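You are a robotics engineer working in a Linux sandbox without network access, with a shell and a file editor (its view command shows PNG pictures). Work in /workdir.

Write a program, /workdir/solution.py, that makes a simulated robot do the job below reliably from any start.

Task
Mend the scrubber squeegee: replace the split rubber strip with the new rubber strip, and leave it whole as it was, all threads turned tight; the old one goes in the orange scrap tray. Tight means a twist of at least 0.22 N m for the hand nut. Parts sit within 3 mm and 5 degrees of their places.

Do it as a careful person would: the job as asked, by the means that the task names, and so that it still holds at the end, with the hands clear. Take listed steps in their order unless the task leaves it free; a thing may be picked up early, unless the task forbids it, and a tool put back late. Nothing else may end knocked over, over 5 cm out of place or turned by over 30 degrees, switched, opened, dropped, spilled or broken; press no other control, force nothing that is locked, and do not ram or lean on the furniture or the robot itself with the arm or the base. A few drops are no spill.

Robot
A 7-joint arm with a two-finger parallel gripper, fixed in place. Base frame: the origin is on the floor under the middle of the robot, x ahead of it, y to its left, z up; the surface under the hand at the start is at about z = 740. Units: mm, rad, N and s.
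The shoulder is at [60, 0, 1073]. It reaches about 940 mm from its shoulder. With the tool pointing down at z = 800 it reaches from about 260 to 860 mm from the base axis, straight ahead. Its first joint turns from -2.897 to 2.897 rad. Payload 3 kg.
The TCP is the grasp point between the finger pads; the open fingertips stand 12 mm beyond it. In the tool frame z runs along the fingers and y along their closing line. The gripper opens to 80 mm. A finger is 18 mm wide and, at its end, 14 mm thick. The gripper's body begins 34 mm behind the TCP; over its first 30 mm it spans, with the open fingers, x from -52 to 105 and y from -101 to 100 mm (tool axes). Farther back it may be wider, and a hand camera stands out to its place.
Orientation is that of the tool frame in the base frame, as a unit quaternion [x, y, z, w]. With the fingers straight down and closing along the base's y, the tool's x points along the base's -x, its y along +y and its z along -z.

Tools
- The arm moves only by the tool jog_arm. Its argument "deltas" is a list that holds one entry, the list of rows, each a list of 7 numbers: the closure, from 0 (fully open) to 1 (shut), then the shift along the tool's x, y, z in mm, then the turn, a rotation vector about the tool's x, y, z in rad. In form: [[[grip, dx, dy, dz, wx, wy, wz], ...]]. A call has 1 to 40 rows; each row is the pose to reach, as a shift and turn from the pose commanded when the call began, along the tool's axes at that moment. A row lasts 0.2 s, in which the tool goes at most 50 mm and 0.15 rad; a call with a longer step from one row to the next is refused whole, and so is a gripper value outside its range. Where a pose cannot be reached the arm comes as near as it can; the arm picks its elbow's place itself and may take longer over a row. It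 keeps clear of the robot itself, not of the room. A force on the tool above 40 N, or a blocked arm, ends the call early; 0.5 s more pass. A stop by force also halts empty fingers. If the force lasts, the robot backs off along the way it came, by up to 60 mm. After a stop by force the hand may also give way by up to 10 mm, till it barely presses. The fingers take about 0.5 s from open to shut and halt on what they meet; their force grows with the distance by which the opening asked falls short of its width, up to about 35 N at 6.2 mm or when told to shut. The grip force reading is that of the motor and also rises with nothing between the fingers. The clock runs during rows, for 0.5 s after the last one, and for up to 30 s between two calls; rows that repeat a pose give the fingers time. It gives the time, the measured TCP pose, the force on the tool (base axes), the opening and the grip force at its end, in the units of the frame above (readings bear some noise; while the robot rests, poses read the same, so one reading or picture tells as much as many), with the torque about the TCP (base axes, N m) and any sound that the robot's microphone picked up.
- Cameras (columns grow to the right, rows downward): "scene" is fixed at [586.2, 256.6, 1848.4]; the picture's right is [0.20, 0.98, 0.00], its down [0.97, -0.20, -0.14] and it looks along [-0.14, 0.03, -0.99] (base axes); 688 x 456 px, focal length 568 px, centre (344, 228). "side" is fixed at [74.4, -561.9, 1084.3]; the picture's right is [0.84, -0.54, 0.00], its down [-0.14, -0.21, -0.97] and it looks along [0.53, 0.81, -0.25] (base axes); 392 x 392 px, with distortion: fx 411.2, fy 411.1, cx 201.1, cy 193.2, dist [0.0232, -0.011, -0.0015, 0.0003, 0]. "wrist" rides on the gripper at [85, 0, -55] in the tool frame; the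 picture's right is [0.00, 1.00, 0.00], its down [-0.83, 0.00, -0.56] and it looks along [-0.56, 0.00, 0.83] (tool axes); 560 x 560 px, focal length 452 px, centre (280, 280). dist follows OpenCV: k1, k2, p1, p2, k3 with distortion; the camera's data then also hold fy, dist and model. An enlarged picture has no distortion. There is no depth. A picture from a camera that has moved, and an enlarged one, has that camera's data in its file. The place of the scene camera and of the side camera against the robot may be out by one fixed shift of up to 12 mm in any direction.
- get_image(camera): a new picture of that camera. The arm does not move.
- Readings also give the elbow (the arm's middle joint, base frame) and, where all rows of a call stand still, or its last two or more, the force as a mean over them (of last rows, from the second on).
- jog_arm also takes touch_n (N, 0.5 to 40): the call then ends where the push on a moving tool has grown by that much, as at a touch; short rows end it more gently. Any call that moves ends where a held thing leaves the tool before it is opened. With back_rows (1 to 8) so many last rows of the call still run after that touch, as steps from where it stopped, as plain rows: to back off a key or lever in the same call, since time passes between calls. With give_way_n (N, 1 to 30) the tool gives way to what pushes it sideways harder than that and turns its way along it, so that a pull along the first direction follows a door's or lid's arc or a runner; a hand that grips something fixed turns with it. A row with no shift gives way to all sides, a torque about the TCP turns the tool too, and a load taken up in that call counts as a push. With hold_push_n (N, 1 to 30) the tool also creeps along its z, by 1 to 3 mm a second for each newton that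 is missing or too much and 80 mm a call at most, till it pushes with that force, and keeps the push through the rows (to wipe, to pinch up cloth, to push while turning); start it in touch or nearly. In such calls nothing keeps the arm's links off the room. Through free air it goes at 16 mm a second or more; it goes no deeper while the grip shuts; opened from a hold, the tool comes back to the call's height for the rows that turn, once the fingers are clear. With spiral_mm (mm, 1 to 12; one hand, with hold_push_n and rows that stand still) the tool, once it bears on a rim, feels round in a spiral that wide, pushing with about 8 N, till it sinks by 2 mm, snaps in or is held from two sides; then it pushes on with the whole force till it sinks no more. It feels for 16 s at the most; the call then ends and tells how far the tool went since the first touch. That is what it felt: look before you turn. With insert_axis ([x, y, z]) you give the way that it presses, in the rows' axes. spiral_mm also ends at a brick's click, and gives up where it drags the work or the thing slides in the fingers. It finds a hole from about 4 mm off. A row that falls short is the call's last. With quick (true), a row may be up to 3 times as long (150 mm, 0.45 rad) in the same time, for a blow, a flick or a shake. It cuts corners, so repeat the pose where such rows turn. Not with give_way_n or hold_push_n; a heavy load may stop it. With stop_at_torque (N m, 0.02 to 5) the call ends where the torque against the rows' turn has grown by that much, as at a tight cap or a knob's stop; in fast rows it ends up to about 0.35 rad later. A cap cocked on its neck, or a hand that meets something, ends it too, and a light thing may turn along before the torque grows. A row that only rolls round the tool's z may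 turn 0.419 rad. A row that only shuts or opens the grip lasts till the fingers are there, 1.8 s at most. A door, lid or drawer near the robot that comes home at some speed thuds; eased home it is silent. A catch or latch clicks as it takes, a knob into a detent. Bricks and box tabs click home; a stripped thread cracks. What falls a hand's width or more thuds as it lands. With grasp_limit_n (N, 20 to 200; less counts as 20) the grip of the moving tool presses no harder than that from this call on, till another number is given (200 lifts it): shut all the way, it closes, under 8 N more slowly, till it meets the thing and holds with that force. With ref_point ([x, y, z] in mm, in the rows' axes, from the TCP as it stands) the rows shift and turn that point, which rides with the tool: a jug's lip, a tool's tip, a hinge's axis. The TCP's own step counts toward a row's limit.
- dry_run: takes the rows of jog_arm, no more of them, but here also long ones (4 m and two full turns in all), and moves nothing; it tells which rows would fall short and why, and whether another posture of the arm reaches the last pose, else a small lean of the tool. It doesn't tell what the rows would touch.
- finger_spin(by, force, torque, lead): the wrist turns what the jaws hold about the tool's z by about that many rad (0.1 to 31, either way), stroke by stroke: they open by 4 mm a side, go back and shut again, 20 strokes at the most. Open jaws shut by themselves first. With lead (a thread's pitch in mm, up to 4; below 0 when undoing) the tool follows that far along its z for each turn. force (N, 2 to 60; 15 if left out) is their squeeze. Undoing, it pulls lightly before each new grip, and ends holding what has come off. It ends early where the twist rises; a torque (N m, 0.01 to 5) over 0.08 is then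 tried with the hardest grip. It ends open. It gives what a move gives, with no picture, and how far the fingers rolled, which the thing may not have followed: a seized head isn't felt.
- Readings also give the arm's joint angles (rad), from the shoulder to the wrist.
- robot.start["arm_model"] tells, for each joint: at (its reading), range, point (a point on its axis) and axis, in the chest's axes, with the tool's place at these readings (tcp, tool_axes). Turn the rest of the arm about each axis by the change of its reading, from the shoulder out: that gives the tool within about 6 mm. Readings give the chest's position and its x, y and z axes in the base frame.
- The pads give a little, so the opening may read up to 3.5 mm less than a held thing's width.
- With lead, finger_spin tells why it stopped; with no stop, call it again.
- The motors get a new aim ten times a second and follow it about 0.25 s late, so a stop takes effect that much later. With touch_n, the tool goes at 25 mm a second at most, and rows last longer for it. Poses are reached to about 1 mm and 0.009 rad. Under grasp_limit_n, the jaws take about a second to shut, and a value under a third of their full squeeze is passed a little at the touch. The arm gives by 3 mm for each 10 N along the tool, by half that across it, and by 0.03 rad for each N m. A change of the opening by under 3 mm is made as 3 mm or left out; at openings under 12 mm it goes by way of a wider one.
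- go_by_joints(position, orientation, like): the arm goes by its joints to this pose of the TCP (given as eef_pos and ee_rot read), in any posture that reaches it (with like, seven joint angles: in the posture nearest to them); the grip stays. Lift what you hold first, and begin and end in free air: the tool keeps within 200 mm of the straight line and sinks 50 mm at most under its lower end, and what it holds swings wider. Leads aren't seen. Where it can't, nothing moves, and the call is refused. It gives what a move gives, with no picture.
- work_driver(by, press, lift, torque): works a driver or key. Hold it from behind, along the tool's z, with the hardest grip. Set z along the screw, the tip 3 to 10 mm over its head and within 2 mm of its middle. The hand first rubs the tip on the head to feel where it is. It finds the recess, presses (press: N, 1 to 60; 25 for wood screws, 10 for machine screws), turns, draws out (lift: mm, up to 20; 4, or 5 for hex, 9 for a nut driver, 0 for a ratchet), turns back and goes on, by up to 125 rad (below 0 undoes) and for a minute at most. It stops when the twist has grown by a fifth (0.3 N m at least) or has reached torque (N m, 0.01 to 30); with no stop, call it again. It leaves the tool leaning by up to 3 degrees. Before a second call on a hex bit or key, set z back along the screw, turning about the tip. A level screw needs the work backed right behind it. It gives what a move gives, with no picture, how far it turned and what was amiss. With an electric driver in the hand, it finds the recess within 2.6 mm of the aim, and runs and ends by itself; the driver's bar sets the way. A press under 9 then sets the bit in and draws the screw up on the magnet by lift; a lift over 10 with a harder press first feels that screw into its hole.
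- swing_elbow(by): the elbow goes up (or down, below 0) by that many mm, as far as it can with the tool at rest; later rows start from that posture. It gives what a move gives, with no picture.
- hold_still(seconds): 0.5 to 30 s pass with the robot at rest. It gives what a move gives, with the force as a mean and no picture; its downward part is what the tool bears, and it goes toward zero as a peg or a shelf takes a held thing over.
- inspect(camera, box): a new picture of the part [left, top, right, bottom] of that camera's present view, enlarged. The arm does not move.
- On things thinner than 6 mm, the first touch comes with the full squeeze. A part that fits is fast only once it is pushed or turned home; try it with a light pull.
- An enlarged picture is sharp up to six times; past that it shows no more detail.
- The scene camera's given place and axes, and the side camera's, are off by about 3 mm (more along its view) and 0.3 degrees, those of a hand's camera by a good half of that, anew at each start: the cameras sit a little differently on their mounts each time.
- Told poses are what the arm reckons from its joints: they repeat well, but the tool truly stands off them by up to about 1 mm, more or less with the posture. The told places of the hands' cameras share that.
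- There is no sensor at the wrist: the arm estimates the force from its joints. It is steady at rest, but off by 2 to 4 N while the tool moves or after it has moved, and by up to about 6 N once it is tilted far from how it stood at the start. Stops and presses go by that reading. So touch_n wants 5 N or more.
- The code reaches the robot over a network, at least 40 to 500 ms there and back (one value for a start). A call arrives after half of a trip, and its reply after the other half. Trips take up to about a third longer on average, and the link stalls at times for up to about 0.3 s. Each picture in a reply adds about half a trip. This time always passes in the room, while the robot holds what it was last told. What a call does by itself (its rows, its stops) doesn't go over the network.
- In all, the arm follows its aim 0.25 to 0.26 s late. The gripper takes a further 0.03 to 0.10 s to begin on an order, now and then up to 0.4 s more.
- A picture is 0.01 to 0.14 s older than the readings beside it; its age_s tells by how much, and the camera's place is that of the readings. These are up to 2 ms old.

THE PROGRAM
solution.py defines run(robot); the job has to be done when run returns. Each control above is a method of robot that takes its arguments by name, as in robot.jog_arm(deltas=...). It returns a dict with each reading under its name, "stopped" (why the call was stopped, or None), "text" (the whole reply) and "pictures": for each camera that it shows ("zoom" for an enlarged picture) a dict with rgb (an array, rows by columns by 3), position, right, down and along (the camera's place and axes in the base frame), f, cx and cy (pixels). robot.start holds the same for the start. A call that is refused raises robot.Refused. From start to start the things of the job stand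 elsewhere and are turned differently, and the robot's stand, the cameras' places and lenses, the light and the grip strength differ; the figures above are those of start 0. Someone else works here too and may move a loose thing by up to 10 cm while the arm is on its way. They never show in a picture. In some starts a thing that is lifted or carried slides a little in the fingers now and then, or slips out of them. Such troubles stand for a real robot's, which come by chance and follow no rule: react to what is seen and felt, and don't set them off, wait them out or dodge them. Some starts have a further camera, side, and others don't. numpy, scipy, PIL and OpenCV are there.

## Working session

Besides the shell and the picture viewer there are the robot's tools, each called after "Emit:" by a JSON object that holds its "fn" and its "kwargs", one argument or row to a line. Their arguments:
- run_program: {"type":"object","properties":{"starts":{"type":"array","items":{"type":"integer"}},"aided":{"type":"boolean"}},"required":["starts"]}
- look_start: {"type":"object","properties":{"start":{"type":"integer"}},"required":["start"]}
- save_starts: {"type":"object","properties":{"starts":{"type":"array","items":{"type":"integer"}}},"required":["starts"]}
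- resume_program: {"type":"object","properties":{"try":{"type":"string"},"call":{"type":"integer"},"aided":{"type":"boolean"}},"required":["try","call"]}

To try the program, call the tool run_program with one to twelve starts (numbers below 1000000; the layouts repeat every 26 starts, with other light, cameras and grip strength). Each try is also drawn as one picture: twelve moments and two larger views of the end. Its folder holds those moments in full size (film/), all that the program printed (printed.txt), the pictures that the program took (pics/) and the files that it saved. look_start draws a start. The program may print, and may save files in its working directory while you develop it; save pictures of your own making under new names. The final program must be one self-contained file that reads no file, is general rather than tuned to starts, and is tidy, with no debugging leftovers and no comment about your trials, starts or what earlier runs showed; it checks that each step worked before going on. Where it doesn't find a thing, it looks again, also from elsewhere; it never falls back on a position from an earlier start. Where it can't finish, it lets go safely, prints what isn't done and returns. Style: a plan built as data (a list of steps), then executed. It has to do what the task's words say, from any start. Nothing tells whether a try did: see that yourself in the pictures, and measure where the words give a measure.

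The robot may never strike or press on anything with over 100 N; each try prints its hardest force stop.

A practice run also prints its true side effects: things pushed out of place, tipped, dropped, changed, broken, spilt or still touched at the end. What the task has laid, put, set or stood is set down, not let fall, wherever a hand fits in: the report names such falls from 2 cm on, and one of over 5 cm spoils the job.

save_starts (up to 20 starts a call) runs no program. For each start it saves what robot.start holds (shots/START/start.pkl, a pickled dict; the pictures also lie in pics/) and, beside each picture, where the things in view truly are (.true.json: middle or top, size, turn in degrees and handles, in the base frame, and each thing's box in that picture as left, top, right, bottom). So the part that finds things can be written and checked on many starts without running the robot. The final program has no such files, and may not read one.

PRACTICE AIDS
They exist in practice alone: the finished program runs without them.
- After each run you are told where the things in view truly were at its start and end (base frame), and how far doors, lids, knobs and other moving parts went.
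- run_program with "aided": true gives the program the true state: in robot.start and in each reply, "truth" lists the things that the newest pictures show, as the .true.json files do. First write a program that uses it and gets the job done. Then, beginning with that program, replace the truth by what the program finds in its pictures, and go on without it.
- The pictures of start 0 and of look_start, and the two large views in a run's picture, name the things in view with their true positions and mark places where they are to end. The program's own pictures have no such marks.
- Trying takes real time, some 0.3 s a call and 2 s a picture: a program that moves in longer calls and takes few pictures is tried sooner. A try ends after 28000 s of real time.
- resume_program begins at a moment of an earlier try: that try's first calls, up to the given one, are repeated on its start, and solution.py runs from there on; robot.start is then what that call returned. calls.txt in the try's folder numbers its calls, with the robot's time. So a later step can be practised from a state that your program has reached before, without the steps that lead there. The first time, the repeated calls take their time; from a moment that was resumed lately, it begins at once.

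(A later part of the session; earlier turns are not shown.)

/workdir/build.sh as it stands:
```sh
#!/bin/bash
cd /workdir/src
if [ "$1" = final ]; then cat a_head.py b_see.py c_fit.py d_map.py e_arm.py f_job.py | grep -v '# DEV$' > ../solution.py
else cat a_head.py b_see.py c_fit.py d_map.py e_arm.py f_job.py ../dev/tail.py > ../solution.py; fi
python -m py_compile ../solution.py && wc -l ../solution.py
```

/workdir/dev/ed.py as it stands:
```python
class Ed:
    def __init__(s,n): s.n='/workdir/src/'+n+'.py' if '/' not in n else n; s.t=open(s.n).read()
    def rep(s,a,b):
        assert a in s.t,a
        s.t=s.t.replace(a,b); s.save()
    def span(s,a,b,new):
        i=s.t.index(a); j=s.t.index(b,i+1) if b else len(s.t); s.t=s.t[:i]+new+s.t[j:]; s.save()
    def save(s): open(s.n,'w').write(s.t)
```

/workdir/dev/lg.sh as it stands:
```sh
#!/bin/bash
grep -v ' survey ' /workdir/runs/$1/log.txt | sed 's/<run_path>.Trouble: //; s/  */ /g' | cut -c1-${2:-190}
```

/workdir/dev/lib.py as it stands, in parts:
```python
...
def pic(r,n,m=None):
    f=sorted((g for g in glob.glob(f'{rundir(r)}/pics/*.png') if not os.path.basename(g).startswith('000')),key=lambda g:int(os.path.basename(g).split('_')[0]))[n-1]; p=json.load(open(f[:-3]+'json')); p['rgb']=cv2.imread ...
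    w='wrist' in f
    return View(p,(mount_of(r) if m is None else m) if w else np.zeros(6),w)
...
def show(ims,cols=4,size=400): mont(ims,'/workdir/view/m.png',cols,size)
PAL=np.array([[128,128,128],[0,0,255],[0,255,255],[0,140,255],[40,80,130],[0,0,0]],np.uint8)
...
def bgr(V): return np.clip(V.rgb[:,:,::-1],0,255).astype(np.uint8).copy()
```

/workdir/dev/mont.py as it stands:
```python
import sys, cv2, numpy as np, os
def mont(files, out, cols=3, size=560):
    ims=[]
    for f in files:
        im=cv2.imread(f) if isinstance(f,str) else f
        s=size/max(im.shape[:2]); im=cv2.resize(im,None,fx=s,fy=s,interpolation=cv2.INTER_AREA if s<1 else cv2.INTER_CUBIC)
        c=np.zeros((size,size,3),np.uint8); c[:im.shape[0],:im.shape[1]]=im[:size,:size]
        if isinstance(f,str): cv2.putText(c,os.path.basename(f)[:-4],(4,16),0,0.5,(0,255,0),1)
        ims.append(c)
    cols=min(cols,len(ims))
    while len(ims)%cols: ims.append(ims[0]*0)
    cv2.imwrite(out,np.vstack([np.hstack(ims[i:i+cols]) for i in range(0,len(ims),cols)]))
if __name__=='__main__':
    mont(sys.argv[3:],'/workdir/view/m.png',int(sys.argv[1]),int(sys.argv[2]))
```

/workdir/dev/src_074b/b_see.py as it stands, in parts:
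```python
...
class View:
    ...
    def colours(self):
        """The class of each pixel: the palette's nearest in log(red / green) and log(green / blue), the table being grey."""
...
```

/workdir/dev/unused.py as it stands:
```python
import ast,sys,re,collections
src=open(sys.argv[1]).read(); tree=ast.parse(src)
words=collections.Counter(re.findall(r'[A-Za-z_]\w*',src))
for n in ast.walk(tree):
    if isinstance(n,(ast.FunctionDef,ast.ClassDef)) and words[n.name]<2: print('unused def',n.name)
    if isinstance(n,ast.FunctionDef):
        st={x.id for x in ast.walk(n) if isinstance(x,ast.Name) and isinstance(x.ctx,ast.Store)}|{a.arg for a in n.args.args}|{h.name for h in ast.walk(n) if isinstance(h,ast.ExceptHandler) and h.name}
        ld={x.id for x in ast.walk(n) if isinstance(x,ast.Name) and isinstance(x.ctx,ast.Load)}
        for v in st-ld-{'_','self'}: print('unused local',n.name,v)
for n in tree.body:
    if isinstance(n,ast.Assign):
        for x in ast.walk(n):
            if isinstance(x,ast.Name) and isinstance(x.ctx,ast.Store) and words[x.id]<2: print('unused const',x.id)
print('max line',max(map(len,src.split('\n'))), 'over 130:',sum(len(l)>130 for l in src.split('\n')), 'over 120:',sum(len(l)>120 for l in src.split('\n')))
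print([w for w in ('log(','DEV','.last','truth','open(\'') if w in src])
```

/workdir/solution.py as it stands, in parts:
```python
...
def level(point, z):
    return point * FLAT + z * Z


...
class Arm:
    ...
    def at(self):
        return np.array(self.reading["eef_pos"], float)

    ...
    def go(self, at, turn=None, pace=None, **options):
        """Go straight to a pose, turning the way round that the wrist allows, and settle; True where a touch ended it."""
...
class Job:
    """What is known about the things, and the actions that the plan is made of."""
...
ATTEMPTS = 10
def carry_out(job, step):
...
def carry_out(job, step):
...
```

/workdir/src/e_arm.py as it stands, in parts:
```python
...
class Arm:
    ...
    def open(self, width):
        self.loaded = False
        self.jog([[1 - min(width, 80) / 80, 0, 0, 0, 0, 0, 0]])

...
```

```bash
cd /workdir; for s in 428 435; do echo "== $s"; dev/lg.sh 080_start$s 200 | sed -n '/STEP put the split/,/STEP lay the new/p'; done; grep -h STOP runs/080_start424/log.txt | cut -c1-220
```

```text
== 428
[163 p35] STEP put the split strip in the scrap tray
[172 p38] studs [[464.14 362.47 802. ] [493.11 164.27 802. ]] 200.31
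[172 p38] grip cost 0.00
[178 p39] held split strip [-40.39 -7.79 -1.01] [ 0.01 -0.01 0.17]
[180 p39] STOP stopped in row 6: the held thing left the tool; the commanded pose is now the measured one [449.8 142.8 840.3] [ 0.4 1.2 -0.1]
[180 p39] TROUBLE the part slipped out of the fingers < carry_out scrap_old_strip carry_to_tray travel go jog match [ 0.6 12.9]
[186 p40] unseen split strip [456.64 189.5 745. ] -111.05 0.54
[189 p41] near split strip [466.28 211.09 745. ] -103.72 0.94
[189 p41] near split strip [465.2 208.27 758.24] -103.72 0.92
[189 p41] rough [464.21 208.58 757.83] [-104.46 -7.84] [67 72 72 72]
[191 p42] flat [466.11 209.77 768.79] [-104.53 -8.31] [56 58 58 58]
[191 p42] drag costs [ 181. 2224. 1269. 453. 3099. 8389. 12352. 13249. 4813. 7549. 7981.]
[191 p42] grip cost 500.18
[202 p44] tray [-19.03 -1.41 0. ] -0.69 0.52
[205 p45] unseen scrap tray [536.74 -13.12 770. ] -179.27 0.31
[205 p45] unseen scrap tray [652.61 -11.45 770. ] -178.92 0.31
[205 p45] unseen scrap tray [659.58 -11.27 770. ] -178.92 0.31
[207 p45] STOP stopped in row 5: the held thing left the tool; the commanded pose is now the measured one [374.8 -3.2 796.3] [ 0.3 -0.3 0.4]
[207 p45] TROUBLE the part slipped out of the fingers < carry_out scrap_old_strip _set_down set_down travel go jog match [ 1.21 18.82]
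[213 p46] unseen scrap tray [514.85 -7.9 770. ] -182.02 0.41
[213 p46] unseen scrap tray [514.85 -7.9 770. ] -182.02 0.41
[213 p46] unseen scrap tray [514.85 -7.9 770. ] -182.02 0.41
[213 p46] unseen split strip [512.99 -38.01 745. ] 178.29 0.78
[215 p47] unseen scrap tray [514.85 -7.9 770. ] -181.67 0.41
[215 p47] unseen scrap tray [514.85 -7.9 770. ] -181.67 0.41
[215 p47] unseen scrap tray [514.85 -7.9 770. ] -181.67 0.41
[217 p48] unseen scrap tray [514.85 -7.9 770. ] -182.02 0.41
[217 p48] unseen scrap tray [514.85 -7.9 770. ] -182.02 0.41
[217 p48] unseen scrap tray [514.85 -7.9 770. ] -182.02 0.41
[219 p49] unseen scrap tray [514.85 -7.9 770. ] -181.67 0.43
[219 p49] unseen scrap tray [514.85 -7.9 770. ] -181.67 0.43
[219 p49] unseen scrap tray [514.85 -7.9 770. ] -181.67 0.43
[222 p50] near split strip [514.56 -33.96 749. ] 175.31 0.97
[225 p51] flat [514.43 -34.06 748.36] [175.74 -0.01] [47 51 50 50]
[225 p51] grip cost 474.00
[228 p51] TROUBLE the fingers came down on something < carry_out scrap_old_strip pick_flat lower_onto match [ 1.02 14.77]
[232 p52] unseen scrap tray [508.86 -7.71 770. ] -182.02 0.41
[232 p52] unseen scrap tray [508.86 -7.71 770. ] -182.02 0.41
[232 p52] unseen scrap tray [508.86 -7.71 770. ] -182.02 0.41
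[234 p53] unseen scrap tray [508.86 -7.71 770. ] -182.02 0.41
[234 p53] unseen scrap tray [508.86 -7.71 770. ] -182.02 0.41
[234 p53] unseen scrap tray [508.86 -7.71 770. ] -182.02 0.41
[236 p54] unseen scrap tray [509.86 -7.74 770. ] -182.02 0.41
[236 p54] unseen scrap tray [509.86 -7.74 770. ] -182.02 0.41
[236 p54] unseen scrap tray [509.86 -7.74 770. ] -182.02 0.41
[238 p55] unseen scrap tray [508.86 -7.72 770. ] -181.67 0.43
[238 p55] unseen scrap tray [508.86 -7.72 770. ] -181.67 0.43
[238 p55] unseen scrap tray [508.86 -7.72 770. ] -181.67 0.43
[241 p56] near split strip [509.53 -32.69 745. ] 175.40 0.95
[241 p56] near scrap tray [507.83 -8.69 770. ] -181.67 0.98
[241 p56] STEP lay the new strip on the studs
== 435
[174 p35] STEP put the split strip in the scrap tray
[184 p38] studs [[596.2 430.42 802. ] [578.26 230.48 802. ]] 200.75
[184 p38] grip cost 0.00
[189 p38] STOP stopped in row 16: the held thing left the tool; the commanded pose is now the measured one [576. 291.2 810.6] [-0.3 -1.3 -1.4]
[189 p38] TROUBLE the part slipped out of the fingers < carry_out scrap_old_strip pick_flat take feel go jog match [ 1.15 10.87]
[199 p40] near split strip [586.88 333.79 745. ] -95.74 0.79
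[199 p40] near split strip [586.27 329.83 781.12] -95.74 0.96
[199 p40] rough [586.28 329.83 781.05] [-95.62 -0.95] [72 72 68 72]
[201 p41] flat [586.87 331.12 780.07] [-95.5 -0.43] [52 54 54 54]
[201 p41] grip cost 0.00
[206 p41] STOP stopped in row 14: the held thing left the tool; the commanded pose is now the measured one [576.2 292.2 804.3] [-1.3 0.3 -1. ]
[206 p41] TROUBLE the part slipped out of the fingers < carry_out scrap_old_strip pick_flat take feel go jog match [0.76 7.26]
[216 p43] near split strip [587.11 333.7 745. ] -96.19 0.80
[216 p43] near split strip [587.08 329.68 780.25] -95.73 0.94
[216 p43] rough [586.93 329.7 780.21] [-95.57 -0.61] [70 71 70 71]
[218 p44] flat [587.42 331.2 780.06] [-95.51 -0.34] [51 54 54 54]
[218 p44] grip cost 0.00
[224 p45] held split strip [-37.98 -8.06 -1.58] [-0.14 -0.26 0.01]
[229 p46] tray [ 1.97 -1. 0. ] 1.03 0.83
[233 p47] held split strip [-38.1 -8.08 -1.64] [-0.2 -0.23 -0. ]
[235 p47] set down short 1.27
[241 p48] near split strip [ 529.12 -173.83 749. ] -177.78 0.98
[241 p48] near scrap tray [ 528.91 -168.33 770. ] -178.12 0.97
[241 p48] STEP lay the new strip on the studs
[146 p30] STOP stopped in row 18: the force on the tool passed its limit at 40 N (the readings are from after the stop); the commanded pose is now the measured one [ 535.5 -189.9 753.3] [-0.7 0. 0.4]
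```

```bash
cd /workdir; grep -m3 'tray' runs/080_start428/log.txt; cat > /tmp/t1.py <<'EOF'
exec(open('/workdir/dev/lib.py').read())
r=(80,428); ims=[]
for n in (44,45,46):
    V=pic(r,n); ims.append(np.clip(bgr(V)*1.3,0,255).astype(np.uint8))
for n in (44,45,46):
    V=pic(r,n); ims.append(PAL[V.colours()])
show(ims,3,500)
EOF
python /tmp/t1.py
```

```text
[2 p1]   survey scrap tray [510.61 -14.75 770. ] -182.02 0.90
[31 p14]   survey scrap tray [510.61 -14.75 770. ] -182.02 0.90
[33 p15]   survey scrap tray [514.85 -7.9 770. ] -182.02 0.90
```

View /workdir/view/m.png

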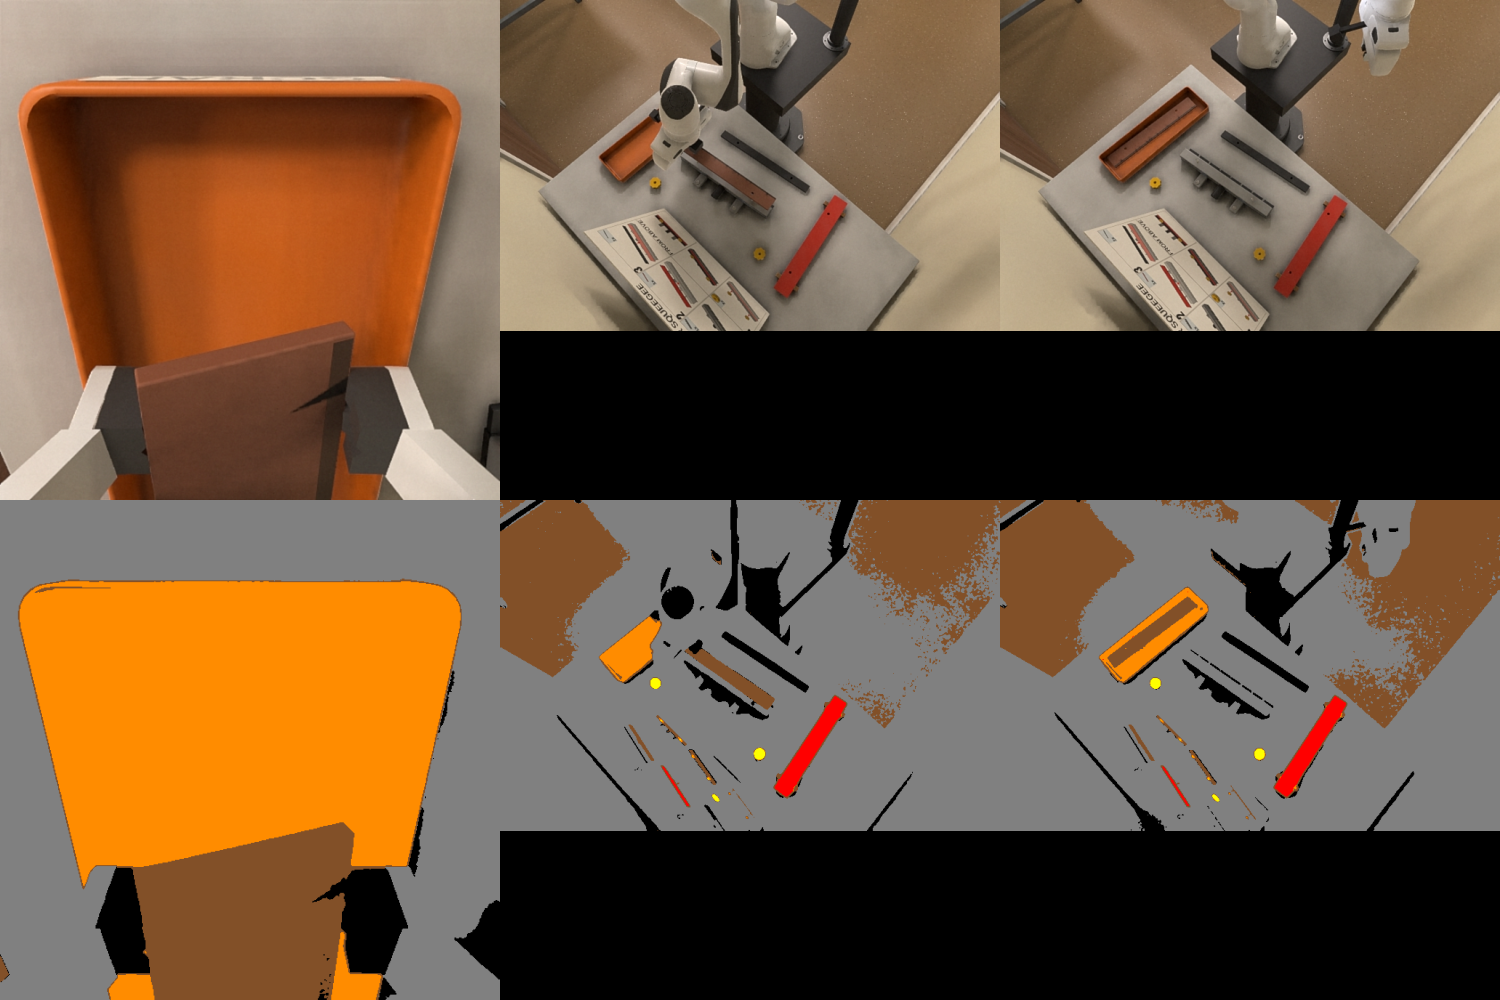

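```bash
cd /workdir; grep -h 'passed its limit' runs/0[678]*_start*/log.txt | grep -v INJECT | sed 's/(the readings.*measured one//' | cut -c1-150 | tail -30; ./build.sh final >/dev/null; cat >> solution.py <<'EOF'

def run(robot):
    np.set_printoptions(precision=2, suppress=True)
    job = Job(robot); arm = job.arm; arm.closure = 1.0; arm.loaded = True
    top = arm.at.copy()
    for pace in (2.0, 1.0, 2.0, 1.0, 0.5):
        out = []
        for k in range(8):
            arm.go(level(top, 765 + 0.27 * k))
            arm.go(level(top, 745), pace=pace, touch_n=6)
            s = arm.reading['stopped'] or ''
            out.append((s.split('limit at')[1][:6] if 'limit at' in s else 'touch', round(arm.at[2], 1), round(arm.reading['contact_force'][2], 1)))
        print(pace, *out)
    print(arm.reading['text'][:900])
EOF
```

```text
[159 p29] STOP stopped in row 1: the force on the tool passed its limit at 40 N  [312.9 42.5 759.7] [ 0.1 -0.8 1. ]
[159 p29] TROUBLE <run_path>.Trouble: stopped in row 1: the force on the tool passed its limit at 40 N  < carry_out take_off_bar park _set_down let_go
[302 p66] STOP stopped in row 9: the force on the tool passed its limit at 40 N  [817.6 112.7 844.1] [-5.6 -1. 0.9]
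[302 p66] TROUBLE <run_path>.Trouble: stopped in row 9: the force on the tool passed its limit at 40 N  < carry_out screw_on_nut grip_nut find_nut loo
[133 p25] STOP stopped in row 12: the force on the tool passed its limit at 40 N  [495.6 582.7 839.2] [-0.6 4.5 -1.7]
[133 p25] TROUBLE <run_path>.Trouble: stopped in row 12: the force on the tool passed its limit at 40 N  < carry_out take_off_nut park _set_down trave
[288 p67] STOP stopped in row 13: the force on the tool passed its limit at 40 N  [299.7 56.3 754.5] [-1.8 0.9 7.3]
[150 p25] STOP stopped in row 1: the force on the tool passed its limit at 40 N  [330.7 261.6 752.5] [-1.1 -1.4 -0.3]
[150 p25] TROUBLE <run_path>.Trouble: stopped in row 1: the force on the tool passed its limit at 40 N  < carry_out take_off_nut park _set_down let_go
[141 p25] STOP stopped in row 15: the force on the tool passed its limit at 43 N  [460.4 634.5 841.4] [ 3.1 1. -1.5]
[141 p25] TROUBLE <run_path>.Trouble: stopped in row 15: the force on the tool passed its limit at 43 N  < carry_out take_off_nut park _set_down trave
[831 p176] STOP stopped in row 17: the force on the tool passed its limit at 40 N  [ 446.5 -211.2 762.5] [0. 1.6 1.4]
0.14/0.0 0.09/0.0 0.19/0.0 0.28/0.0 0.07/0.0 0.12/0.0 -0.04/0.0 0.10/0.0 0.04/0.0 0.09/0.0 0.16/0.0 0.18/0.0 0.17/0.0 0.05/0.0 0.23/0.0 -0.03/0.0 0.14
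[989 p207] TROUBLE <run_path>.Trouble: stopped in row 1: the force on the tool passed its limit at 40 N  < carry_out screw_on_nut tighten shut jog mat
[76 p18] STOP stopped in row 2: the force on the tool passed its limit at 40 N  [784.2 74.4 818.8] [-0.1 0.5 1.2]
[76 p18] TROUBLE <run_path>.Trouble: stopped in row 2: the force on the tool passed its limit at 40 N  < carry_out take_off_nut park _set_down travel 
[166 p31] STOP stopped in row 1: the force on the tool passed its limit at 40 N  [311.3 41.9 759.5] [-0.7 -0.5 -0.5]
[166 p31] TROUBLE <run_path>.Trouble: stopped in row 1: the force on the tool passed its limit at 40 N  < carry_out take_off_bar park _set_down let_go
[341 p80] STOP stopped in row 2: the force on the tool passed its limit at 40 N  [ 229. -191.9 797.4] [-0.5 4.4 2.9]
[341 p80] TROUBLE <run_path>.Trouble: stopped in row 2: the force on the tool passed its limit at 40 N  < carry_out screw_on_nut grip_nut find_nut loo
[140 p27] STOP stopped in row 18: the force on the tool passed its limit at 40 N  [381.3 427.9 752.5] [ 0.7 -1.5 0. ]
[249 p60] STOP stopped in row 9: the force on the tool passed its limit at 40 N  [ 318.1 -177.6 789. ] [ 1.2 0.2 -3.2]
[251 p60] STOP stopped in row 1: the force on the tool passed its limit at 43 N  [ 317. -175.8 789. ] [-0.5 -0.9 0.3]
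[251 p60] TROUBLE <run_path>.Trouble: stopped in row 1: the force on the tool passed its limit at 43 N  < carry_out lay_on let_go open jog match [ 0.7
[236 p50] STOP stopped in row 8: the force on the tool passed its limit at 40 N  [212. 508.8 788.8] [ 0.7 0.2 -0.9]
[284 p65] STOP stopped in row 13: the force on the tool passed its limit at 40 N  [328.6 403.7 752.3] [-0.8 -0.5 1. ]
[85 p22] STOP stopped in row 18: the force on the tool passed its limit at 40 N  [583.6 65.2 753. ] [0.4 0.8 2.1]
[461 p91] STOP stopped in row 2: the force on the tool passed its limit at 48 N  [ 45.9 718.8 811.4] [ 3.2 -0.2 -9. ]
[146 p30] STOP stopped in row 18: the force on the tool passed its limit at 40 N  [ 535.5 -189.9 753.3] [-0.7 0. 0.4]
[272 p66] STOP stopped in row 10: the force on the tool passed its limit at 40 N  [476.5 222.3 788.3] [ 0.5 -0.1 -0.8]
```

Emit:
{"fn": "resume_program", "kwargs": {
  "try": "080_start424",
  "call": 145
}}

```text
start 424: the program ran to its end; ended at 501 s after 87 calls; force stops 1, the hardest at 40 N; side effects: hand nut is still touched; picture: runs/081_start424/film.png
truly, at the start (base frame, mm): scrubber squeegee middle [366.0, -167.0, 771.0], turned -138.0 degrees; new rubber strip middle [685.0, 70.0, 756.0], turned 136.0 degrees; clamp bar middle [356.0, -157.0, 786.0], turned -138.0 degrees; hand nut middle [430.0, -90.0, 799.0], turned -138.0 degrees; hand nut middle [282.0, -225.0, 799.0], turned -138.0 degrees; split rubber strip middle [351.0, -152.0, 778.0], turned -138.0 degrees; orange scrap tray top [234.0, -413.0, 744.0], turned -128.0 degrees; squeegee leaflet middle [672.0, -350.0, 873.0], turned -154.0 degrees; scrap tray middle [234.0, -413.0, 755.0], turned -128.0 degrees
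truly, at the end (base frame, mm): scrubber squeegee middle [367.0, -167.0, 771.0], turned -138.0 degrees; new rubber strip middle [685.0, 70.0, 756.0], turned 136.0 degrees; clamp bar middle [358.0, -156.0, 786.0], turned -138.0 degrees; hand nut middle [535.0, -190.0, 749.0], turned -114.0 degrees; hand nut middle [375.0, -319.0, 748.0], turned -50.0 degrees; split rubber strip middle [353.0, -151.0, 778.0], turned -138.0 degrees; orange scrap tray top [234.0, -413.0, 744.0], turned -128.0 degrees; squeegee leaflet middle [672.0, -350.0, 873.0], turned -154.0 degrees; strip rest middle [685.0, 70.0, 747.0], turned 136.0 degrees; scrap tray middle [234.0, -413.0, 755.0], turned -128.0 degrees
2.0 ('touch', np.float64(753.4), -0.4) ('touch', np.float64(753.5), -0.4) ('touch', np.float64(753.3), 1.0) ('touch', np.float64(753.4), -0.5) ('touch', np.float64(753.3), 1.5) ('touch', np.float64(753.0), 0.7) ('touch', np.float64(753.2), 1.7) ('touch', np.float64(753.5), -1.8)
1.0 ('touch', np.float64(753.2), 0.2) ('touch', np.float64(753.3), 0.8) ('touch', np.float64(753.2), 0.7) ('touch', np.float64(753.4), 1.3) ('touch', np.float64(753.4), 0.4) ('touch', np.float64(753.3), 0.0) ('touch', np.float64(753.3), 1.0) ('touch', np.float64(753.3), -0.1)
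2.0 ('touch', np.float64(753.2), 0.5) ('touch', np.float64(753.4), -1.5) ('touch', np.float64(753.3), 1.0) ('touch', np.float64(753.4), 1.7) ('touch', np.float64(753.5), 0.0) ('touch', np.float64(753.3), 0.3) ('touch', np.float64(753.2), 20.8) ('touch', np.float64(753.3), -1.1)
1.0 ('touch', np.float64(753.3), -0.7) ('touch', np.float64(753.3), 0.5) ('touch', np.float64(753.4), 0.0) ('touch', np.float64(753.3), 0.6) ('touch', np.float64(753.2), 0.1) ('touch', np.float64(753.4), 0.7) ('touch', np.float64(753.3), 0.5) ('touch', np.float64(753.3), -0.4)
0.5 ('touch', np.float64(753.1), 0.7) ('touch', np.float64(753.3), 1.4) (' 40 N ', np.float64(753.3), 0.1) ('touch', np.float64(753.2), -0.8) ('touch', np.float64(753.2), 2.2) ('touch', np.float64(753.1), -0.7) ('touch', np.float64(753.3), 0.9) ('touch', np.float64(753.3), 1.7)
clock: 500.7
eef_pos: [535.2, -189.5, 753.3]
ee_rot: [0.4, 0.917, 0.0, 0.0]
contact_force: [0.1, -1.8, 1.7]
ft_torque: [0.29, 0.08, -0.26]
grip_width: 31.1
grasp_force: 34.1
joint angles: [-0.415, 0.534, 0.028, 2.309, -0.051, 0.298, 0.478]
elbow: [273.0, -91.0, 1302.9]
joints allow a turn about the tool's z of: [2.443, -4.887]
chest position: [-0.1, -0.1, 1072.9]
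chest axes: [[1.0, 0.0, 0.0], [0.0, 1.0, 0.0], [0.0, 0.0, 1.0]]
stops so far: 1, the hardest at 40 N
stopped in row 10: the force on the tool changed by as much as was asked; the commanded pose now lies on the row's line, as far along as the tool got
```

```bash
cd /workdir; ./build.sh; cp -r src dev/src_080
```

```text
1840 ../solution.py
```

Emit:
{"fn": "run_program", "kwargs": {
  "starts": [436,437,438,439,440,441,442,443,444,445,446,447]
}}

```text
start 436: the program ran to its end; ended at 1199 s after 594 calls; force stops 0; side effects: none; picture: runs/082_start436/film.png
truly, at the start (base frame, mm): scrubber squeegee middle [520.0, -144.0, 771.0], turned -143.0 degrees; new rubber strip middle [837.0, 68.0, 756.0], turned 127.0 degrees; clamp bar middle [512.0, -133.0, 786.0], turned -143.0 degrees; hand nut middle [592.0, -73.0, 799.0], turned -143.0 degrees; hand nut middle [432.0, -193.0, 799.0], turned -143.0 degrees; split rubber strip middle [507.0, -127.0, 778.0], turned -143.0 degrees; orange scrap tray top [421.0, -498.0, 744.0], turned -126.0 degrees; scrap tray middle [421.0, -498.0, 755.0], turned -126.0 degrees
truly, at the end (base frame, mm): scrubber squeegee middle [513.0, -145.0, 771.0], turned -144.0 degrees; new rubber strip middle [501.0, -127.0, 778.0], turned -144.0 degrees; clamp bar middle [505.0, -134.0, 786.0], turned -144.0 degrees; hand nut middle [586.0, -74.0, 799.0], turned 26.0 degrees; hand nut middle [425.0, -193.0, 799.0], turned 6.0 degrees; split rubber strip middle [422.0, -498.0, 746.0], turned 143.0 degrees; orange scrap tray top [422.0, -499.0, 744.0], turned -126.0 degrees
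lay the clamp bar on the studs: the edges of the clamp bar are not where they should be
The squeegee is mended.

start 437: the program ran to its end; ended at 945 s after 584 calls; force stops 0; side effects: none; picture: runs/082_start437/film.png
truly, at the start (base frame, mm): scrubber squeegee middle [516.0, 241.0, 771.0], turned -98.0 degrees; new rubber strip middle [547.0, 550.0, 756.0], turned 172.0 degrees; clamp bar middle [502.0, 243.0, 786.0], turned -98.0 degrees; hand nut middle [516.0, 342.0, 799.0], turned -98.0 degrees; hand nut middle [488.0, 144.0, 799.0], turned -98.0 degrees; split rubber strip middle [495.0, 244.0, 778.0], turned -98.0 degrees; orange scrap tray top [570.0, -147.0, 744.0], turned -82.0 degrees; scrap tray middle [570.0, -147.0, 755.0], turned -82.0 degrees; squeegee leaflet middle [752.0, 178.0, 873.0], turned -96.0 degrees
truly, at the end (base frame, mm): scrubber squeegee middle [509.0, 243.0, 771.0], turned -100.0 degrees; new rubber strip middle [488.0, 247.0, 778.0], turned -100.0 degrees; clamp bar middle [496.0, 245.0, 786.0], turned -99.0 degrees; hand nut middle [513.0, 344.0, 799.0], turned 71.0 degrees; hand nut middle [479.0, 147.0, 799.0], turned 63.0 degrees; split rubber strip middle [571.0, -145.0, 746.0], turned -172.0 degrees; orange scrap tray top [571.0, -147.0, 744.0], turned -82.0 degrees
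lay the clamp bar on the studs: the edges of the clamp bar are not where they should be
The squeegee is mended.

start 438: the program ran to its end; ended at 1187 s after 602 calls; force stops 0; side effects: none; picture: runs/082_start438/film.png
truly, at the start (base frame, mm): scrubber squeegee middle [751.0, -217.0, 771.0], turned -128.0 degrees; new rubber strip middle [929.0, 37.0, 756.0], turned 142.0 degrees; clamp bar middle [740.0, -208.0, 786.0], turned -128.0 degrees; hand nut middle [801.0, -129.0, 799.0], turned -128.0 degrees; hand nut middle [679.0, -288.0, 799.0], turned -128.0 degrees; split rubber strip middle [734.0, -204.0, 778.0], turned -128.0 degrees; orange scrap tray top [445.0, -352.0, 744.0], turned -149.0 degrees; scrap tray middle [445.0, -352.0, 755.0], turned -149.0 degrees
truly, at the end (base frame, mm): scrubber squeegee middle [751.0, -213.0, 771.0], turned -130.0 degrees; new rubber strip middle [735.0, -198.0, 778.0], turned -130.0 degrees; clamp bar middle [740.0, -204.0, 786.0], turned -130.0 degrees; hand nut middle [804.0, -127.0, 799.0], turned 24.0 degrees; hand nut middle [676.0, -281.0, 799.0], turned 52.0 degrees; split rubber strip middle [448.0, -352.0, 746.0], turned 121.0 degrees; orange scrap tray top [445.0, -352.0, 744.0], turned -149.0 degrees
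The squeegee is mended.

start 439: the program ran to its end; ended at 943 s after 582 calls; force stops 0; side effects: none; picture: runs/082_start439/film.png
truly, at the start (base frame, mm): scrubber squeegee middle [231.0, 592.0, 771.0], turned -45.0 degrees; new rubber strip middle [2.0, 801.0, 756.0], turned -135.0 degrees; clamp bar middle [221.0, 582.0, 786.0], turned -45.0 degrees; hand nut middle [150.0, 652.0, 799.0], turned -45.0 degrees; hand nut middle [292.0, 511.0, 799.0], turned -45.0 degrees; split rubber strip middle [216.0, 577.0, 778.0], turned -45.0 degrees; orange scrap tray top [467.0, 381.0, 744.0], turned -55.0 degrees; scrap tray middle [467.0, 381.0, 755.0], turned -55.0 degrees
truly, at the end (base frame, mm): scrubber squeegee middle [232.0, 588.0, 771.0], turned -46.0 degrees; new rubber strip middle [217.0, 573.0, 778.0], turned -46.0 degrees; clamp bar middle [222.0, 578.0, 786.0], turned -45.0 degrees; hand nut middle [152.0, 649.0, 799.0], turned -64.0 degrees; hand nut middle [292.0, 506.0, 799.0], turned 99.0 degrees; split rubber strip middle [468.0, 383.0, 746.0], turned -145.0 degrees; orange scrap tray top [467.0, 382.0, 744.0], turned -55.0 degrees; scrap tray middle [467.0, 382.0, 755.0], turned -55.0 degrees
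The squeegee is mended.

start 440: the program ran to its end; ended at 962 s after 601 calls; force stops 0; side effects: none; picture: runs/082_start440/film.png
truly, at the start (base frame, mm): scrubber squeegee middle [698.0, -166.0, 771.0], turned -145.0 degrees; new rubber strip middle [943.0, 24.0, 756.0], turned 125.0 degrees; clamp bar middle [690.0, -155.0, 786.0], turned -145.0 degrees; hand nut middle [771.0, -97.0, 799.0], turned -145.0 degrees; hand nut middle [608.0, -212.0, 799.0], turned -145.0 degrees; split rubber strip middle [685.0, -149.0, 778.0], turned -145.0 degrees; orange scrap tray top [415.0, -392.0, 744.0], turned -129.0 degrees
truly, at the end (base frame, mm): scrubber squeegee middle [700.0, -165.0, 771.0], turned -145.0 degrees; new rubber strip middle [689.0, -147.0, 778.0], turned -145.0 degrees; clamp bar middle [693.0, -153.0, 786.0], turned -145.0 degrees; hand nut middle [774.0, -97.0, 799.0], turned -159.0 degrees; hand nut middle [610.0, -211.0, 799.0], turned -163.0 degrees; split rubber strip middle [416.0, -392.0, 746.0], turned 141.0 degrees; orange scrap tray top [415.0, -392.0, 744.0], turned -129.0 degrees; scrap tray middle [415.0, -392.0, 755.0], turned -129.0 degrees
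The squeegee is mended.

start 441: the program ran to its end; ended at 1020 s after 579 calls; force stops 0; side effects: none; picture: runs/082_start441/film.png
truly, at the start (base frame, mm): scrubber squeegee middle [210.0, 487.0, 771.0], turned -52.0 degrees; new rubber strip middle [-12.0, 819.0, 756.0], turned -144.0 degrees; clamp bar middle [199.0, 479.0, 786.0], turned -52.0 degrees; hand nut middle [137.0, 557.0, 799.0], turned -52.0 degrees; hand nut middle [261.0, 400.0, 799.0], turned -52.0 degrees; split rubber strip middle [193.0, 474.0, 778.0], turned -52.0 degrees; orange scrap tray top [496.0, 343.0, 744.0], turned -48.0 degrees; squeegee leaflet middle [363.0, 665.0, 873.0], turned -50.0 degrees
truly, at the end (base frame, mm): scrubber squeegee middle [207.0, 483.0, 771.0], turned -53.0 degrees; new rubber strip middle [190.0, 470.0, 778.0], turned -53.0 degrees; clamp bar middle [196.0, 474.0, 786.0], turned -53.0 degrees; hand nut middle [135.0, 554.0, 799.0], turned -58.0 degrees; hand nut middle [256.0, 395.0, 799.0], turned -83.0 degrees; split rubber strip middle [496.0, 342.0, 746.0], turned -138.0 degrees; orange scrap tray top [496.0, 343.0, 744.0], turned -48.0 degrees
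The squeegee is mended.

start 442: the program ran to its end; ended at 973 s after 594 calls; force stops 0; side effects: none; picture: runs/082_start442/film.png
truly, at the start (base frame, mm): scrubber squeegee middle [533.0, 234.0, 771.0], turned -86.0 degrees; new rubber strip middle [486.0, 626.0, 756.0], turned -177.0 degrees; clamp bar middle [519.0, 233.0, 786.0], turned -86.0 degrees; hand nut middle [512.0, 332.0, 799.0], turned -86.0 degrees; hand nut middle [526.0, 133.0, 799.0], turned -86.0 degrees; split rubber strip middle [511.0, 232.0, 778.0], turned -86.0 degrees; orange scrap tray top [524.0, -58.0, 744.0], turned -96.0 degrees; scrap tray middle [524.0, -58.0, 755.0], turned -96.0 degrees
truly, at the end (base frame, mm): scrubber squeegee middle [529.0, 235.0, 771.0], turned -88.0 degrees; new rubber strip middle [508.0, 235.0, 778.0], turned -88.0 degrees; clamp bar middle [515.0, 235.0, 786.0], turned -87.0 degrees; hand nut middle [511.0, 335.0, 799.0], turned -77.0 degrees; hand nut middle [520.0, 135.0, 799.0], turned 94.0 degrees; split rubber strip middle [522.0, -57.0, 746.0], turned 174.0 degrees; orange scrap tray top [524.0, -58.0, 744.0], turned -96.0 degrees; scrap tray middle [524.0, -58.0, 755.0], turned -96.0 degrees
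lay the clamp bar on the studs: the edges of the clamp bar are not where they should be
The squeegee is mended.

start 443: the program ran to its end; ended at 957 s after 569 calls; force stops 0; side effects: none; picture: runs/082_start443/film.png
truly, at the start (base frame, mm): scrubber squeegee middle [461.0, -295.0, 771.0], turned -132.0 degrees; new rubber strip middle [658.0, -56.0, 756.0], turned 138.0 degrees; clamp bar middle [451.0, -286.0, 786.0], turned -132.0 degrees; hand nut middle [518.0, -212.0, 799.0], turned -132.0 degrees; hand nut middle [384.0, -360.0, 799.0], turned -132.0 degrees; split rubber strip middle [445.0, -281.0, 778.0], turned -132.0 degrees; orange scrap tray top [237.0, -491.0, 744.0], turned -136.0 degrees; strip rest middle [658.0, -56.0, 747.0], turned 138.0 degrees
truly, at the end (base frame, mm): scrubber squeegee middle [460.0, -289.0, 771.0], turned -133.0 degrees; new rubber strip middle [444.0, -275.0, 778.0], turned -133.0 degrees; clamp bar middle [450.0, -281.0, 786.0], turned -133.0 degrees; hand nut middle [519.0, -207.0, 799.0], turned -171.0 degrees; hand nut middle [381.0, -352.0, 799.0], turned -150.0 degrees; split rubber strip middle [240.0, -489.0, 746.0], turned 135.0 degrees; orange scrap tray top [237.0, -491.0, 744.0], turned -136.0 degrees
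The squeegee is mended.

start 444: the program ran to its end; ended at 1350 s after 640 calls; force stops 0; side effects: none; picture: runs/082_start444/film.png
truly, at the start (base frame, mm): scrubber squeegee middle [568.0, 281.0, 771.0], turned -105.0 degrees; new rubber strip middle [588.0, 509.0, 756.0], turned 164.0 degrees; clamp bar middle [555.0, 285.0, 786.0], turned -105.0 degrees; hand nut middle [580.0, 381.0, 799.0], turned -105.0 degrees; hand nut middle [529.0, 188.0, 799.0], turned -105.0 degrees; split rubber strip middle [547.0, 286.0, 778.0], turned -105.0 degrees; orange scrap tray top [470.0, -54.0, 744.0], turned -106.0 degrees
truly, at the end (base frame, mm): scrubber squeegee middle [562.0, 284.0, 771.0], turned -106.0 degrees; new rubber strip middle [542.0, 290.0, 778.0], turned -106.0 degrees; clamp bar middle [549.0, 288.0, 786.0], turned -106.0 degrees; hand nut middle [576.0, 384.0, 799.0], turned 71.0 degrees; hand nut middle [521.0, 192.0, 799.0], turned -118.0 degrees; split rubber strip middle [472.0, -53.0, 746.0], turned 165.0 degrees; orange scrap tray top [471.0, -54.0, 744.0], turned -106.0 degrees; scrap tray middle [471.0, -54.0, 755.0], turned -106.0 degrees
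lay the new strip on the studs: the new strip does not go over the studs
lay the clamp bar on the studs: the part slipped out of the fingers
The squeegee is mended.

start 445: the program ran to its end; ended at 877 s after 537 calls; force stops 0; side effects: none; picture: runs/082_start445/film.png
truly, at the start (base frame, mm): scrubber squeegee middle [219.0, 702.0, 771.0], turned -34.0 degrees; new rubber strip middle [3.0, 806.0, 756.0], turned -123.0 degrees; clamp bar middle [212.0, 690.0, 786.0], turned -34.0 degrees; hand nut middle [128.0, 746.0, 799.0], turned -34.0 degrees; hand nut middle [295.0, 635.0, 799.0], turned -34.0 degrees; split rubber strip middle [207.0, 684.0, 778.0], turned -34.0 degrees; orange scrap tray top [456.0, 509.0, 744.0], turned -38.0 degrees; scrap tray middle [456.0, 509.0, 755.0], turned -38.0 degrees
truly, at the end (base frame, mm): scrubber squeegee middle [220.0, 695.0, 771.0], turned -35.0 degrees; new rubber strip middle [208.0, 678.0, 778.0], turned -35.0 degrees; clamp bar middle [213.0, 683.0, 786.0], turned -35.0 degrees; hand nut middle [130.0, 740.0, 799.0], turned -64.0 degrees; hand nut middle [294.0, 626.0, 799.0], turned -66.0 degrees; split rubber strip middle [457.0, 509.0, 746.0], turned -128.0 degrees; orange scrap tray top [459.0, 508.0, 744.0], turned -38.0 degrees
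The squeegee is mended.

start 446: the program ran to its end; ended at 1081 s after 613 calls; force stops 0; side effects: none; picture: runs/082_start446/film.png
truly, at the start (base frame, mm): scrubber squeegee middle [465.0, 328.0, 771.0], turned -106.0 degrees; new rubber strip middle [462.0, 553.0, 756.0], turned 162.0 degrees; clamp bar middle [452.0, 332.0, 786.0], turned -106.0 degrees; hand nut middle [479.0, 428.0, 799.0], turned -106.0 degrees; hand nut middle [425.0, 236.0, 799.0], turned -106.0 degrees; split rubber strip middle [445.0, 334.0, 778.0], turned -106.0 degrees; orange scrap tray top [556.0, -94.0, 744.0], turned -75.0 degrees
truly, at the end (base frame, mm): scrubber squeegee middle [460.0, 323.0, 771.0], turned -106.0 degrees; new rubber strip middle [438.0, 329.0, 778.0], turned -106.0 degrees; clamp bar middle [447.0, 327.0, 786.0], turned -106.0 degrees; hand nut middle [474.0, 423.0, 799.0], turned 34.0 degrees; hand nut middle [418.0, 231.0, 799.0], turned -107.0 degrees; split rubber strip middle [555.0, -94.0, 746.0], turned -165.0 degrees; orange scrap tray top [556.0, -94.0, 744.0], turned -75.0 degrees; scrap tray middle [556.0, -94.0, 755.0], turned -75.0 degrees
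lay the new strip on the studs: the part slipped out of the fingers
screw the second hand nut on tight: the nut is not where it should be
The squeegee is mended.

start 447: the program ran to its end; ended at 1002 s after 494 calls; force stops 0; side effects: none; picture: runs/082_start447/film.png
truly, at the start (base frame, mm): scrubber squeegee middle [163.0, 515.0, 771.0], turned -58.0 degrees; new rubber strip middle [-11.0, 771.0, 756.0], turned -148.0 degrees; clamp bar middle [151.0, 507.0, 786.0], turned -58.0 degrees; hand nut middle [99.0, 593.0, 799.0], turned -58.0 degrees; hand nut middle [204.0, 422.0, 799.0], turned -58.0 degrees; split rubber strip middle [145.0, 504.0, 778.0], turned -58.0 degrees; orange scrap tray top [425.0, 305.0, 744.0], turned -46.0 degrees; squeegee leaflet middle [352.0, 670.0, 873.0], turned -48.0 degrees; scrap tray middle [425.0, 305.0, 755.0], turned -46.0 degrees
truly, at the end (base frame, mm): scrubber squeegee middle [163.0, 516.0, 771.0], turned -59.0 degrees; new rubber strip middle [145.0, 505.0, 778.0], turned -59.0 degrees; clamp bar middle [150.0, 509.0, 786.0], turned -59.0 degrees; hand nut middle [100.0, 594.0, 799.0], turned -64.0 degrees; hand nut middle [203.0, 423.0, 799.0], turned -94.0 degrees; split rubber strip middle [426.0, 307.0, 746.0], turned -136.0 degrees; orange scrap tray top [425.0, 305.0, 744.0], turned -46.0 degrees; scrap tray middle [425.0, 305.0, 755.0], turned -46.0 degrees
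The squeegee is mended.
```

```bash
cd /workdir; for s in 436 437 442; do echo "== $s"; grep -B3 -A5 'TROUBLE' runs/082_start$s/log.txt | sed 's/  */ /g; s/<run_path>.//' | grep -v 'hand nut\|survey squee' | cut -c1-170; done; echo == 444; dev/lg.sh 082_start444 170 | sed -n '/STEP lay the new/,/STEP lay the clamp/p'
```

```text
== 436
[251 p56] near clamp bar [777.7 -18.5 750. ] -222.57 1.00
[254 p57] awry the edges of the clamp bar are not where they should be
[254 p57] TROUBLE Unseen: the edges of the clamp bar are not where they should be < carry_out lay_on pick_handy pick_flat find_free find_flat see_edges match [ 0.75 17.22
[258 p58] unseen clamp bar [746.68 -20.87 750. ] -221.77 0.76
[258 p58] survey clamp bar [712.11 9.13 750. ] -222.23 0.97
== 437
[247 p54] near clamp bar [370.95 278.66 750. ] -98.53 1.00
[250 p55] awry the edges of the clamp bar are not where they should be
[250 p55] TROUBLE Unseen: the edges of the clamp bar are not where they should be < carry_out lay_on pick_handy pick_flat find_free find_flat see_edges match [ 0.7 13.64]
[254 p56] unseen clamp bar [357.21 304.21 750. ] -104.15 -0.27
[254 p56] survey clamp bar [293.22 225.63 750. ] -98.19 0.98
== 442
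[255 p56] near clamp bar [384.23 251.97 750. ] -86.72 1.00
[258 p57] awry the edges of the clamp bar are not where they should be
[258 p57] TROUBLE Unseen: the edges of the clamp bar are not where they should be < carry_out lay_on pick_handy pick_flat find_free find_flat see_edges match [ 0.74 11.14
[262 p58] unseen clamp bar [392.55 273.83 750. ] -92.33 -0.27
[262 p58] survey clamp bar [340.17 321.56 750. ] -86.03 0.97
== 444
[206 p42] STEP lay the new strip on the studs
[214 p44] near new strip [585.08 503.85 759. ] -196.11 0.98
[217 p45] flat [585.11 502.72 758.86] [163.8 0.08] [48 48 48 48]
[217 p45] grip cost 0.00
[223 p46] held new strip [-41.16 -7.43 -1.49] [ 0.07 -0.03 -0.1 ]
[228 p48] studs [[576.81 384.45 802. ] [525.84 191.04 802. ]] 200.02
[230 p49] held new strip [-41.12 -7.48 -1.37] [-0.24 0.02 -0.12]
[230 p49] miss 0.61 [[-0.58 -0.17 20.53] [-0.57 -0.18 20.37]] 0.00
[232 p50] held new strip [-41.08 -7.49 -1.39] [-0.24 0.01 -0.12]
[232 p50] miss 0.69 [[-0.66 0.07 0.72] [-0.68 0.07 0.57]] -0.01
[234 p51] held new strip [-41.08 -7.49 -1.39] [-0.23 0.01 -0.12]
[234 p51] miss 0.74 [[ 0.14 -0.7 0.34] [ 0.2 -0.72 0.17]] 0.02
[236 p52] held new strip [-41.12 -7.49 -1.39] [-0.24 0.01 -0.12]
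[236 p52] miss 0.68 [[0.65 0.22 0.39] [0.63 0.23 0.18]] -0.00
[239 p53] threading 4.34 -0.00
[239 p53] TROUBLE the new strip does not go over the studs < carry_out lay_on match [ 0.69 13.9 ]
[244 p54] held new strip [-41.2 -7.33 -1.14] [-0.19 0.13 -0.19]
[246 p54] set down short -8.00
[257 p56] near new strip [584.43 503.96 758.86] 163.80 0.99
[260 p57] flat [584.18 503.11 759.18] [163.58 -0.03] [48 48 47 47]
[260 p57] grip cost 0.00
[266 p58] held new strip [-40.88 -7.45 -0.19] [ 0.16 -0. 0.17]
[271 p60] studs [[576.77 384.11 802. ] [525.62 191.17 802. ]] 199.60
[273 p61] held new strip [-40.8 -7.62 -0.34] [ 0.1 -0.08 0.2 ]
[273 p61] miss 0.66 [[ 0.02 0.08 21.08] [-0.61 0.25 20.35]] -0.19
[275 p62] held new strip [-40.76 -7.62 -0.34] [ 0.09 -0.08 0.2 ]
[275 p62] miss 0.91 [[-0.25 -0.19 1. ] [-0.91 -0.01 0.34]] -0.20
[277 p63] held new strip [-40.76 -7.62 -0.34] [ 0.1 -0.08 0.2 ]
[277 p63] miss 0.96 [[ 0.7 -0.66 0.65] [ 0.08 -0.5 -0.05]] -0.18
[279 p64] held new strip [-40.76 -7.62 -0.34] [ 0.09 -0.08 0.2 ]
[279 p64] miss 0.92 [[-0.32 -0.16 1.32] [-0.92 -0. 0.65]] -0.18
[281 p65] held new strip [-40.76 -7.67 -0.19] [ 0.1 -0.01 0.23]
[281 p65] miss 0.82 [[ 0.82 -0.11 0.54] [ 0.1 0.09 0.11]] -0.21
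[283 p66] threading 0.00 0.01
[285 p66] laid short 0.65
[289 p67] laid [ 0.54 -0.14 0.34] [-0.11 -0.12]
[289 p67] STEP lay the clamp bar on the studs
```

```bash
cd /workdir/src; PYTHONPATH=../dev python - <<'EOF'
from ed import Ed
e=Ed('f_job')
e.rep('''def carry_out(job, step):
    for _ in range(ATTEMPTS):''','''def carry_out(job, step):
    """Try a step, each time from a fresh survey; a fit to an unusable picture counts as trouble too."""
    for _ in range(ATTEMPTS):''')
e.rep("except (Trouble, job.robot.Refused) as trouble:","except (Trouble, job.robot.Refused, ValueError, cv2.error) as trouble:")
e.rep("with suppress(Trouble, robot.Refused):","with suppress(Trouble, robot.Refused, ValueError, cv2.error):")
EOF
cd ..; ./build.sh final; python dev/unused.py solution.py; grep -n 'DEV\|open(\|\.last\|truth\|print(' solution.py | grep -v 'arm.open\|self.open\|def open'; grep -n '#' solution.py | grep -v -- '-----'; tail -45 solution.py; md5sum solution.py; cp solution.py dev/final_a.py
```

```text
1693 ../solution.py
max line 130 over 130: 0 over 120: 43
['log(']
1680:            print(f"{step.name}: {trouble}")
1691:            print("Not done:", "; ".join(left.name for left in PLAN[number:]))
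1693:    print("The squeegee is mended.")

    def stand_clear(self):
        """The survey before this action has taken the hand away; all that is left is to check."""
        if set(self.mounted) != {NEW, BAR, *NUTS}:
            raise Trouble("the squeegee is not whole")


PLAN = [
    Step("gauge the cameras", Job.gauge_cameras, ()),
    Step("take off the first hand nut", Job.take_off_nut, (NUTS[0],)),
    Step("take off the second hand nut", Job.take_off_nut, (NUTS[1],)),
    Step("take off the clamp bar", Job.take_off_bar, ()),
    Step("put the split strip in the scrap tray", Job.scrap_old_strip, ()),
    Step("lay the new strip on the studs", Job.lay_on, (NEW,)),
    Step("lay the clamp bar on the studs", Job.lay_on, (BAR,)),
    Step("screw the first hand nut on tight", Job.screw_on_nut, (NUTS[0],)),
    Step("screw the second hand nut on tight", Job.screw_on_nut, (NUTS[1],)),
    Step("stand clear", Job.stand_clear, ()),
]
ATTEMPTS = 10


def carry_out(job, step):
    """Try a step, each time from a fresh survey; a fit to an unusable picture counts as trouble too."""
    for _ in range(ATTEMPTS):
        try:
            job.free_hand()
            job.survey()
            step.action(job, *step.args)
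            return True
        except (Trouble, job.robot.Refused, ValueError, cv2.error) as trouble:
            print(f"{step.name}: {trouble}")
    return False


def run(robot):
    job = Job(robot)
    for number, step in enumerate(PLAN):
        if not carry_out(job, step):
            with suppress(Trouble, robot.Refused, ValueError, cv2.error):
                job.free_hand()
                job.rise()
            print("Not done:", "; ".join(left.name for left in PLAN[number:]))
            return
    print("The squeegee is mended.")
1d3ba55912870869b38e2b07f7c20c64  solution.py
```

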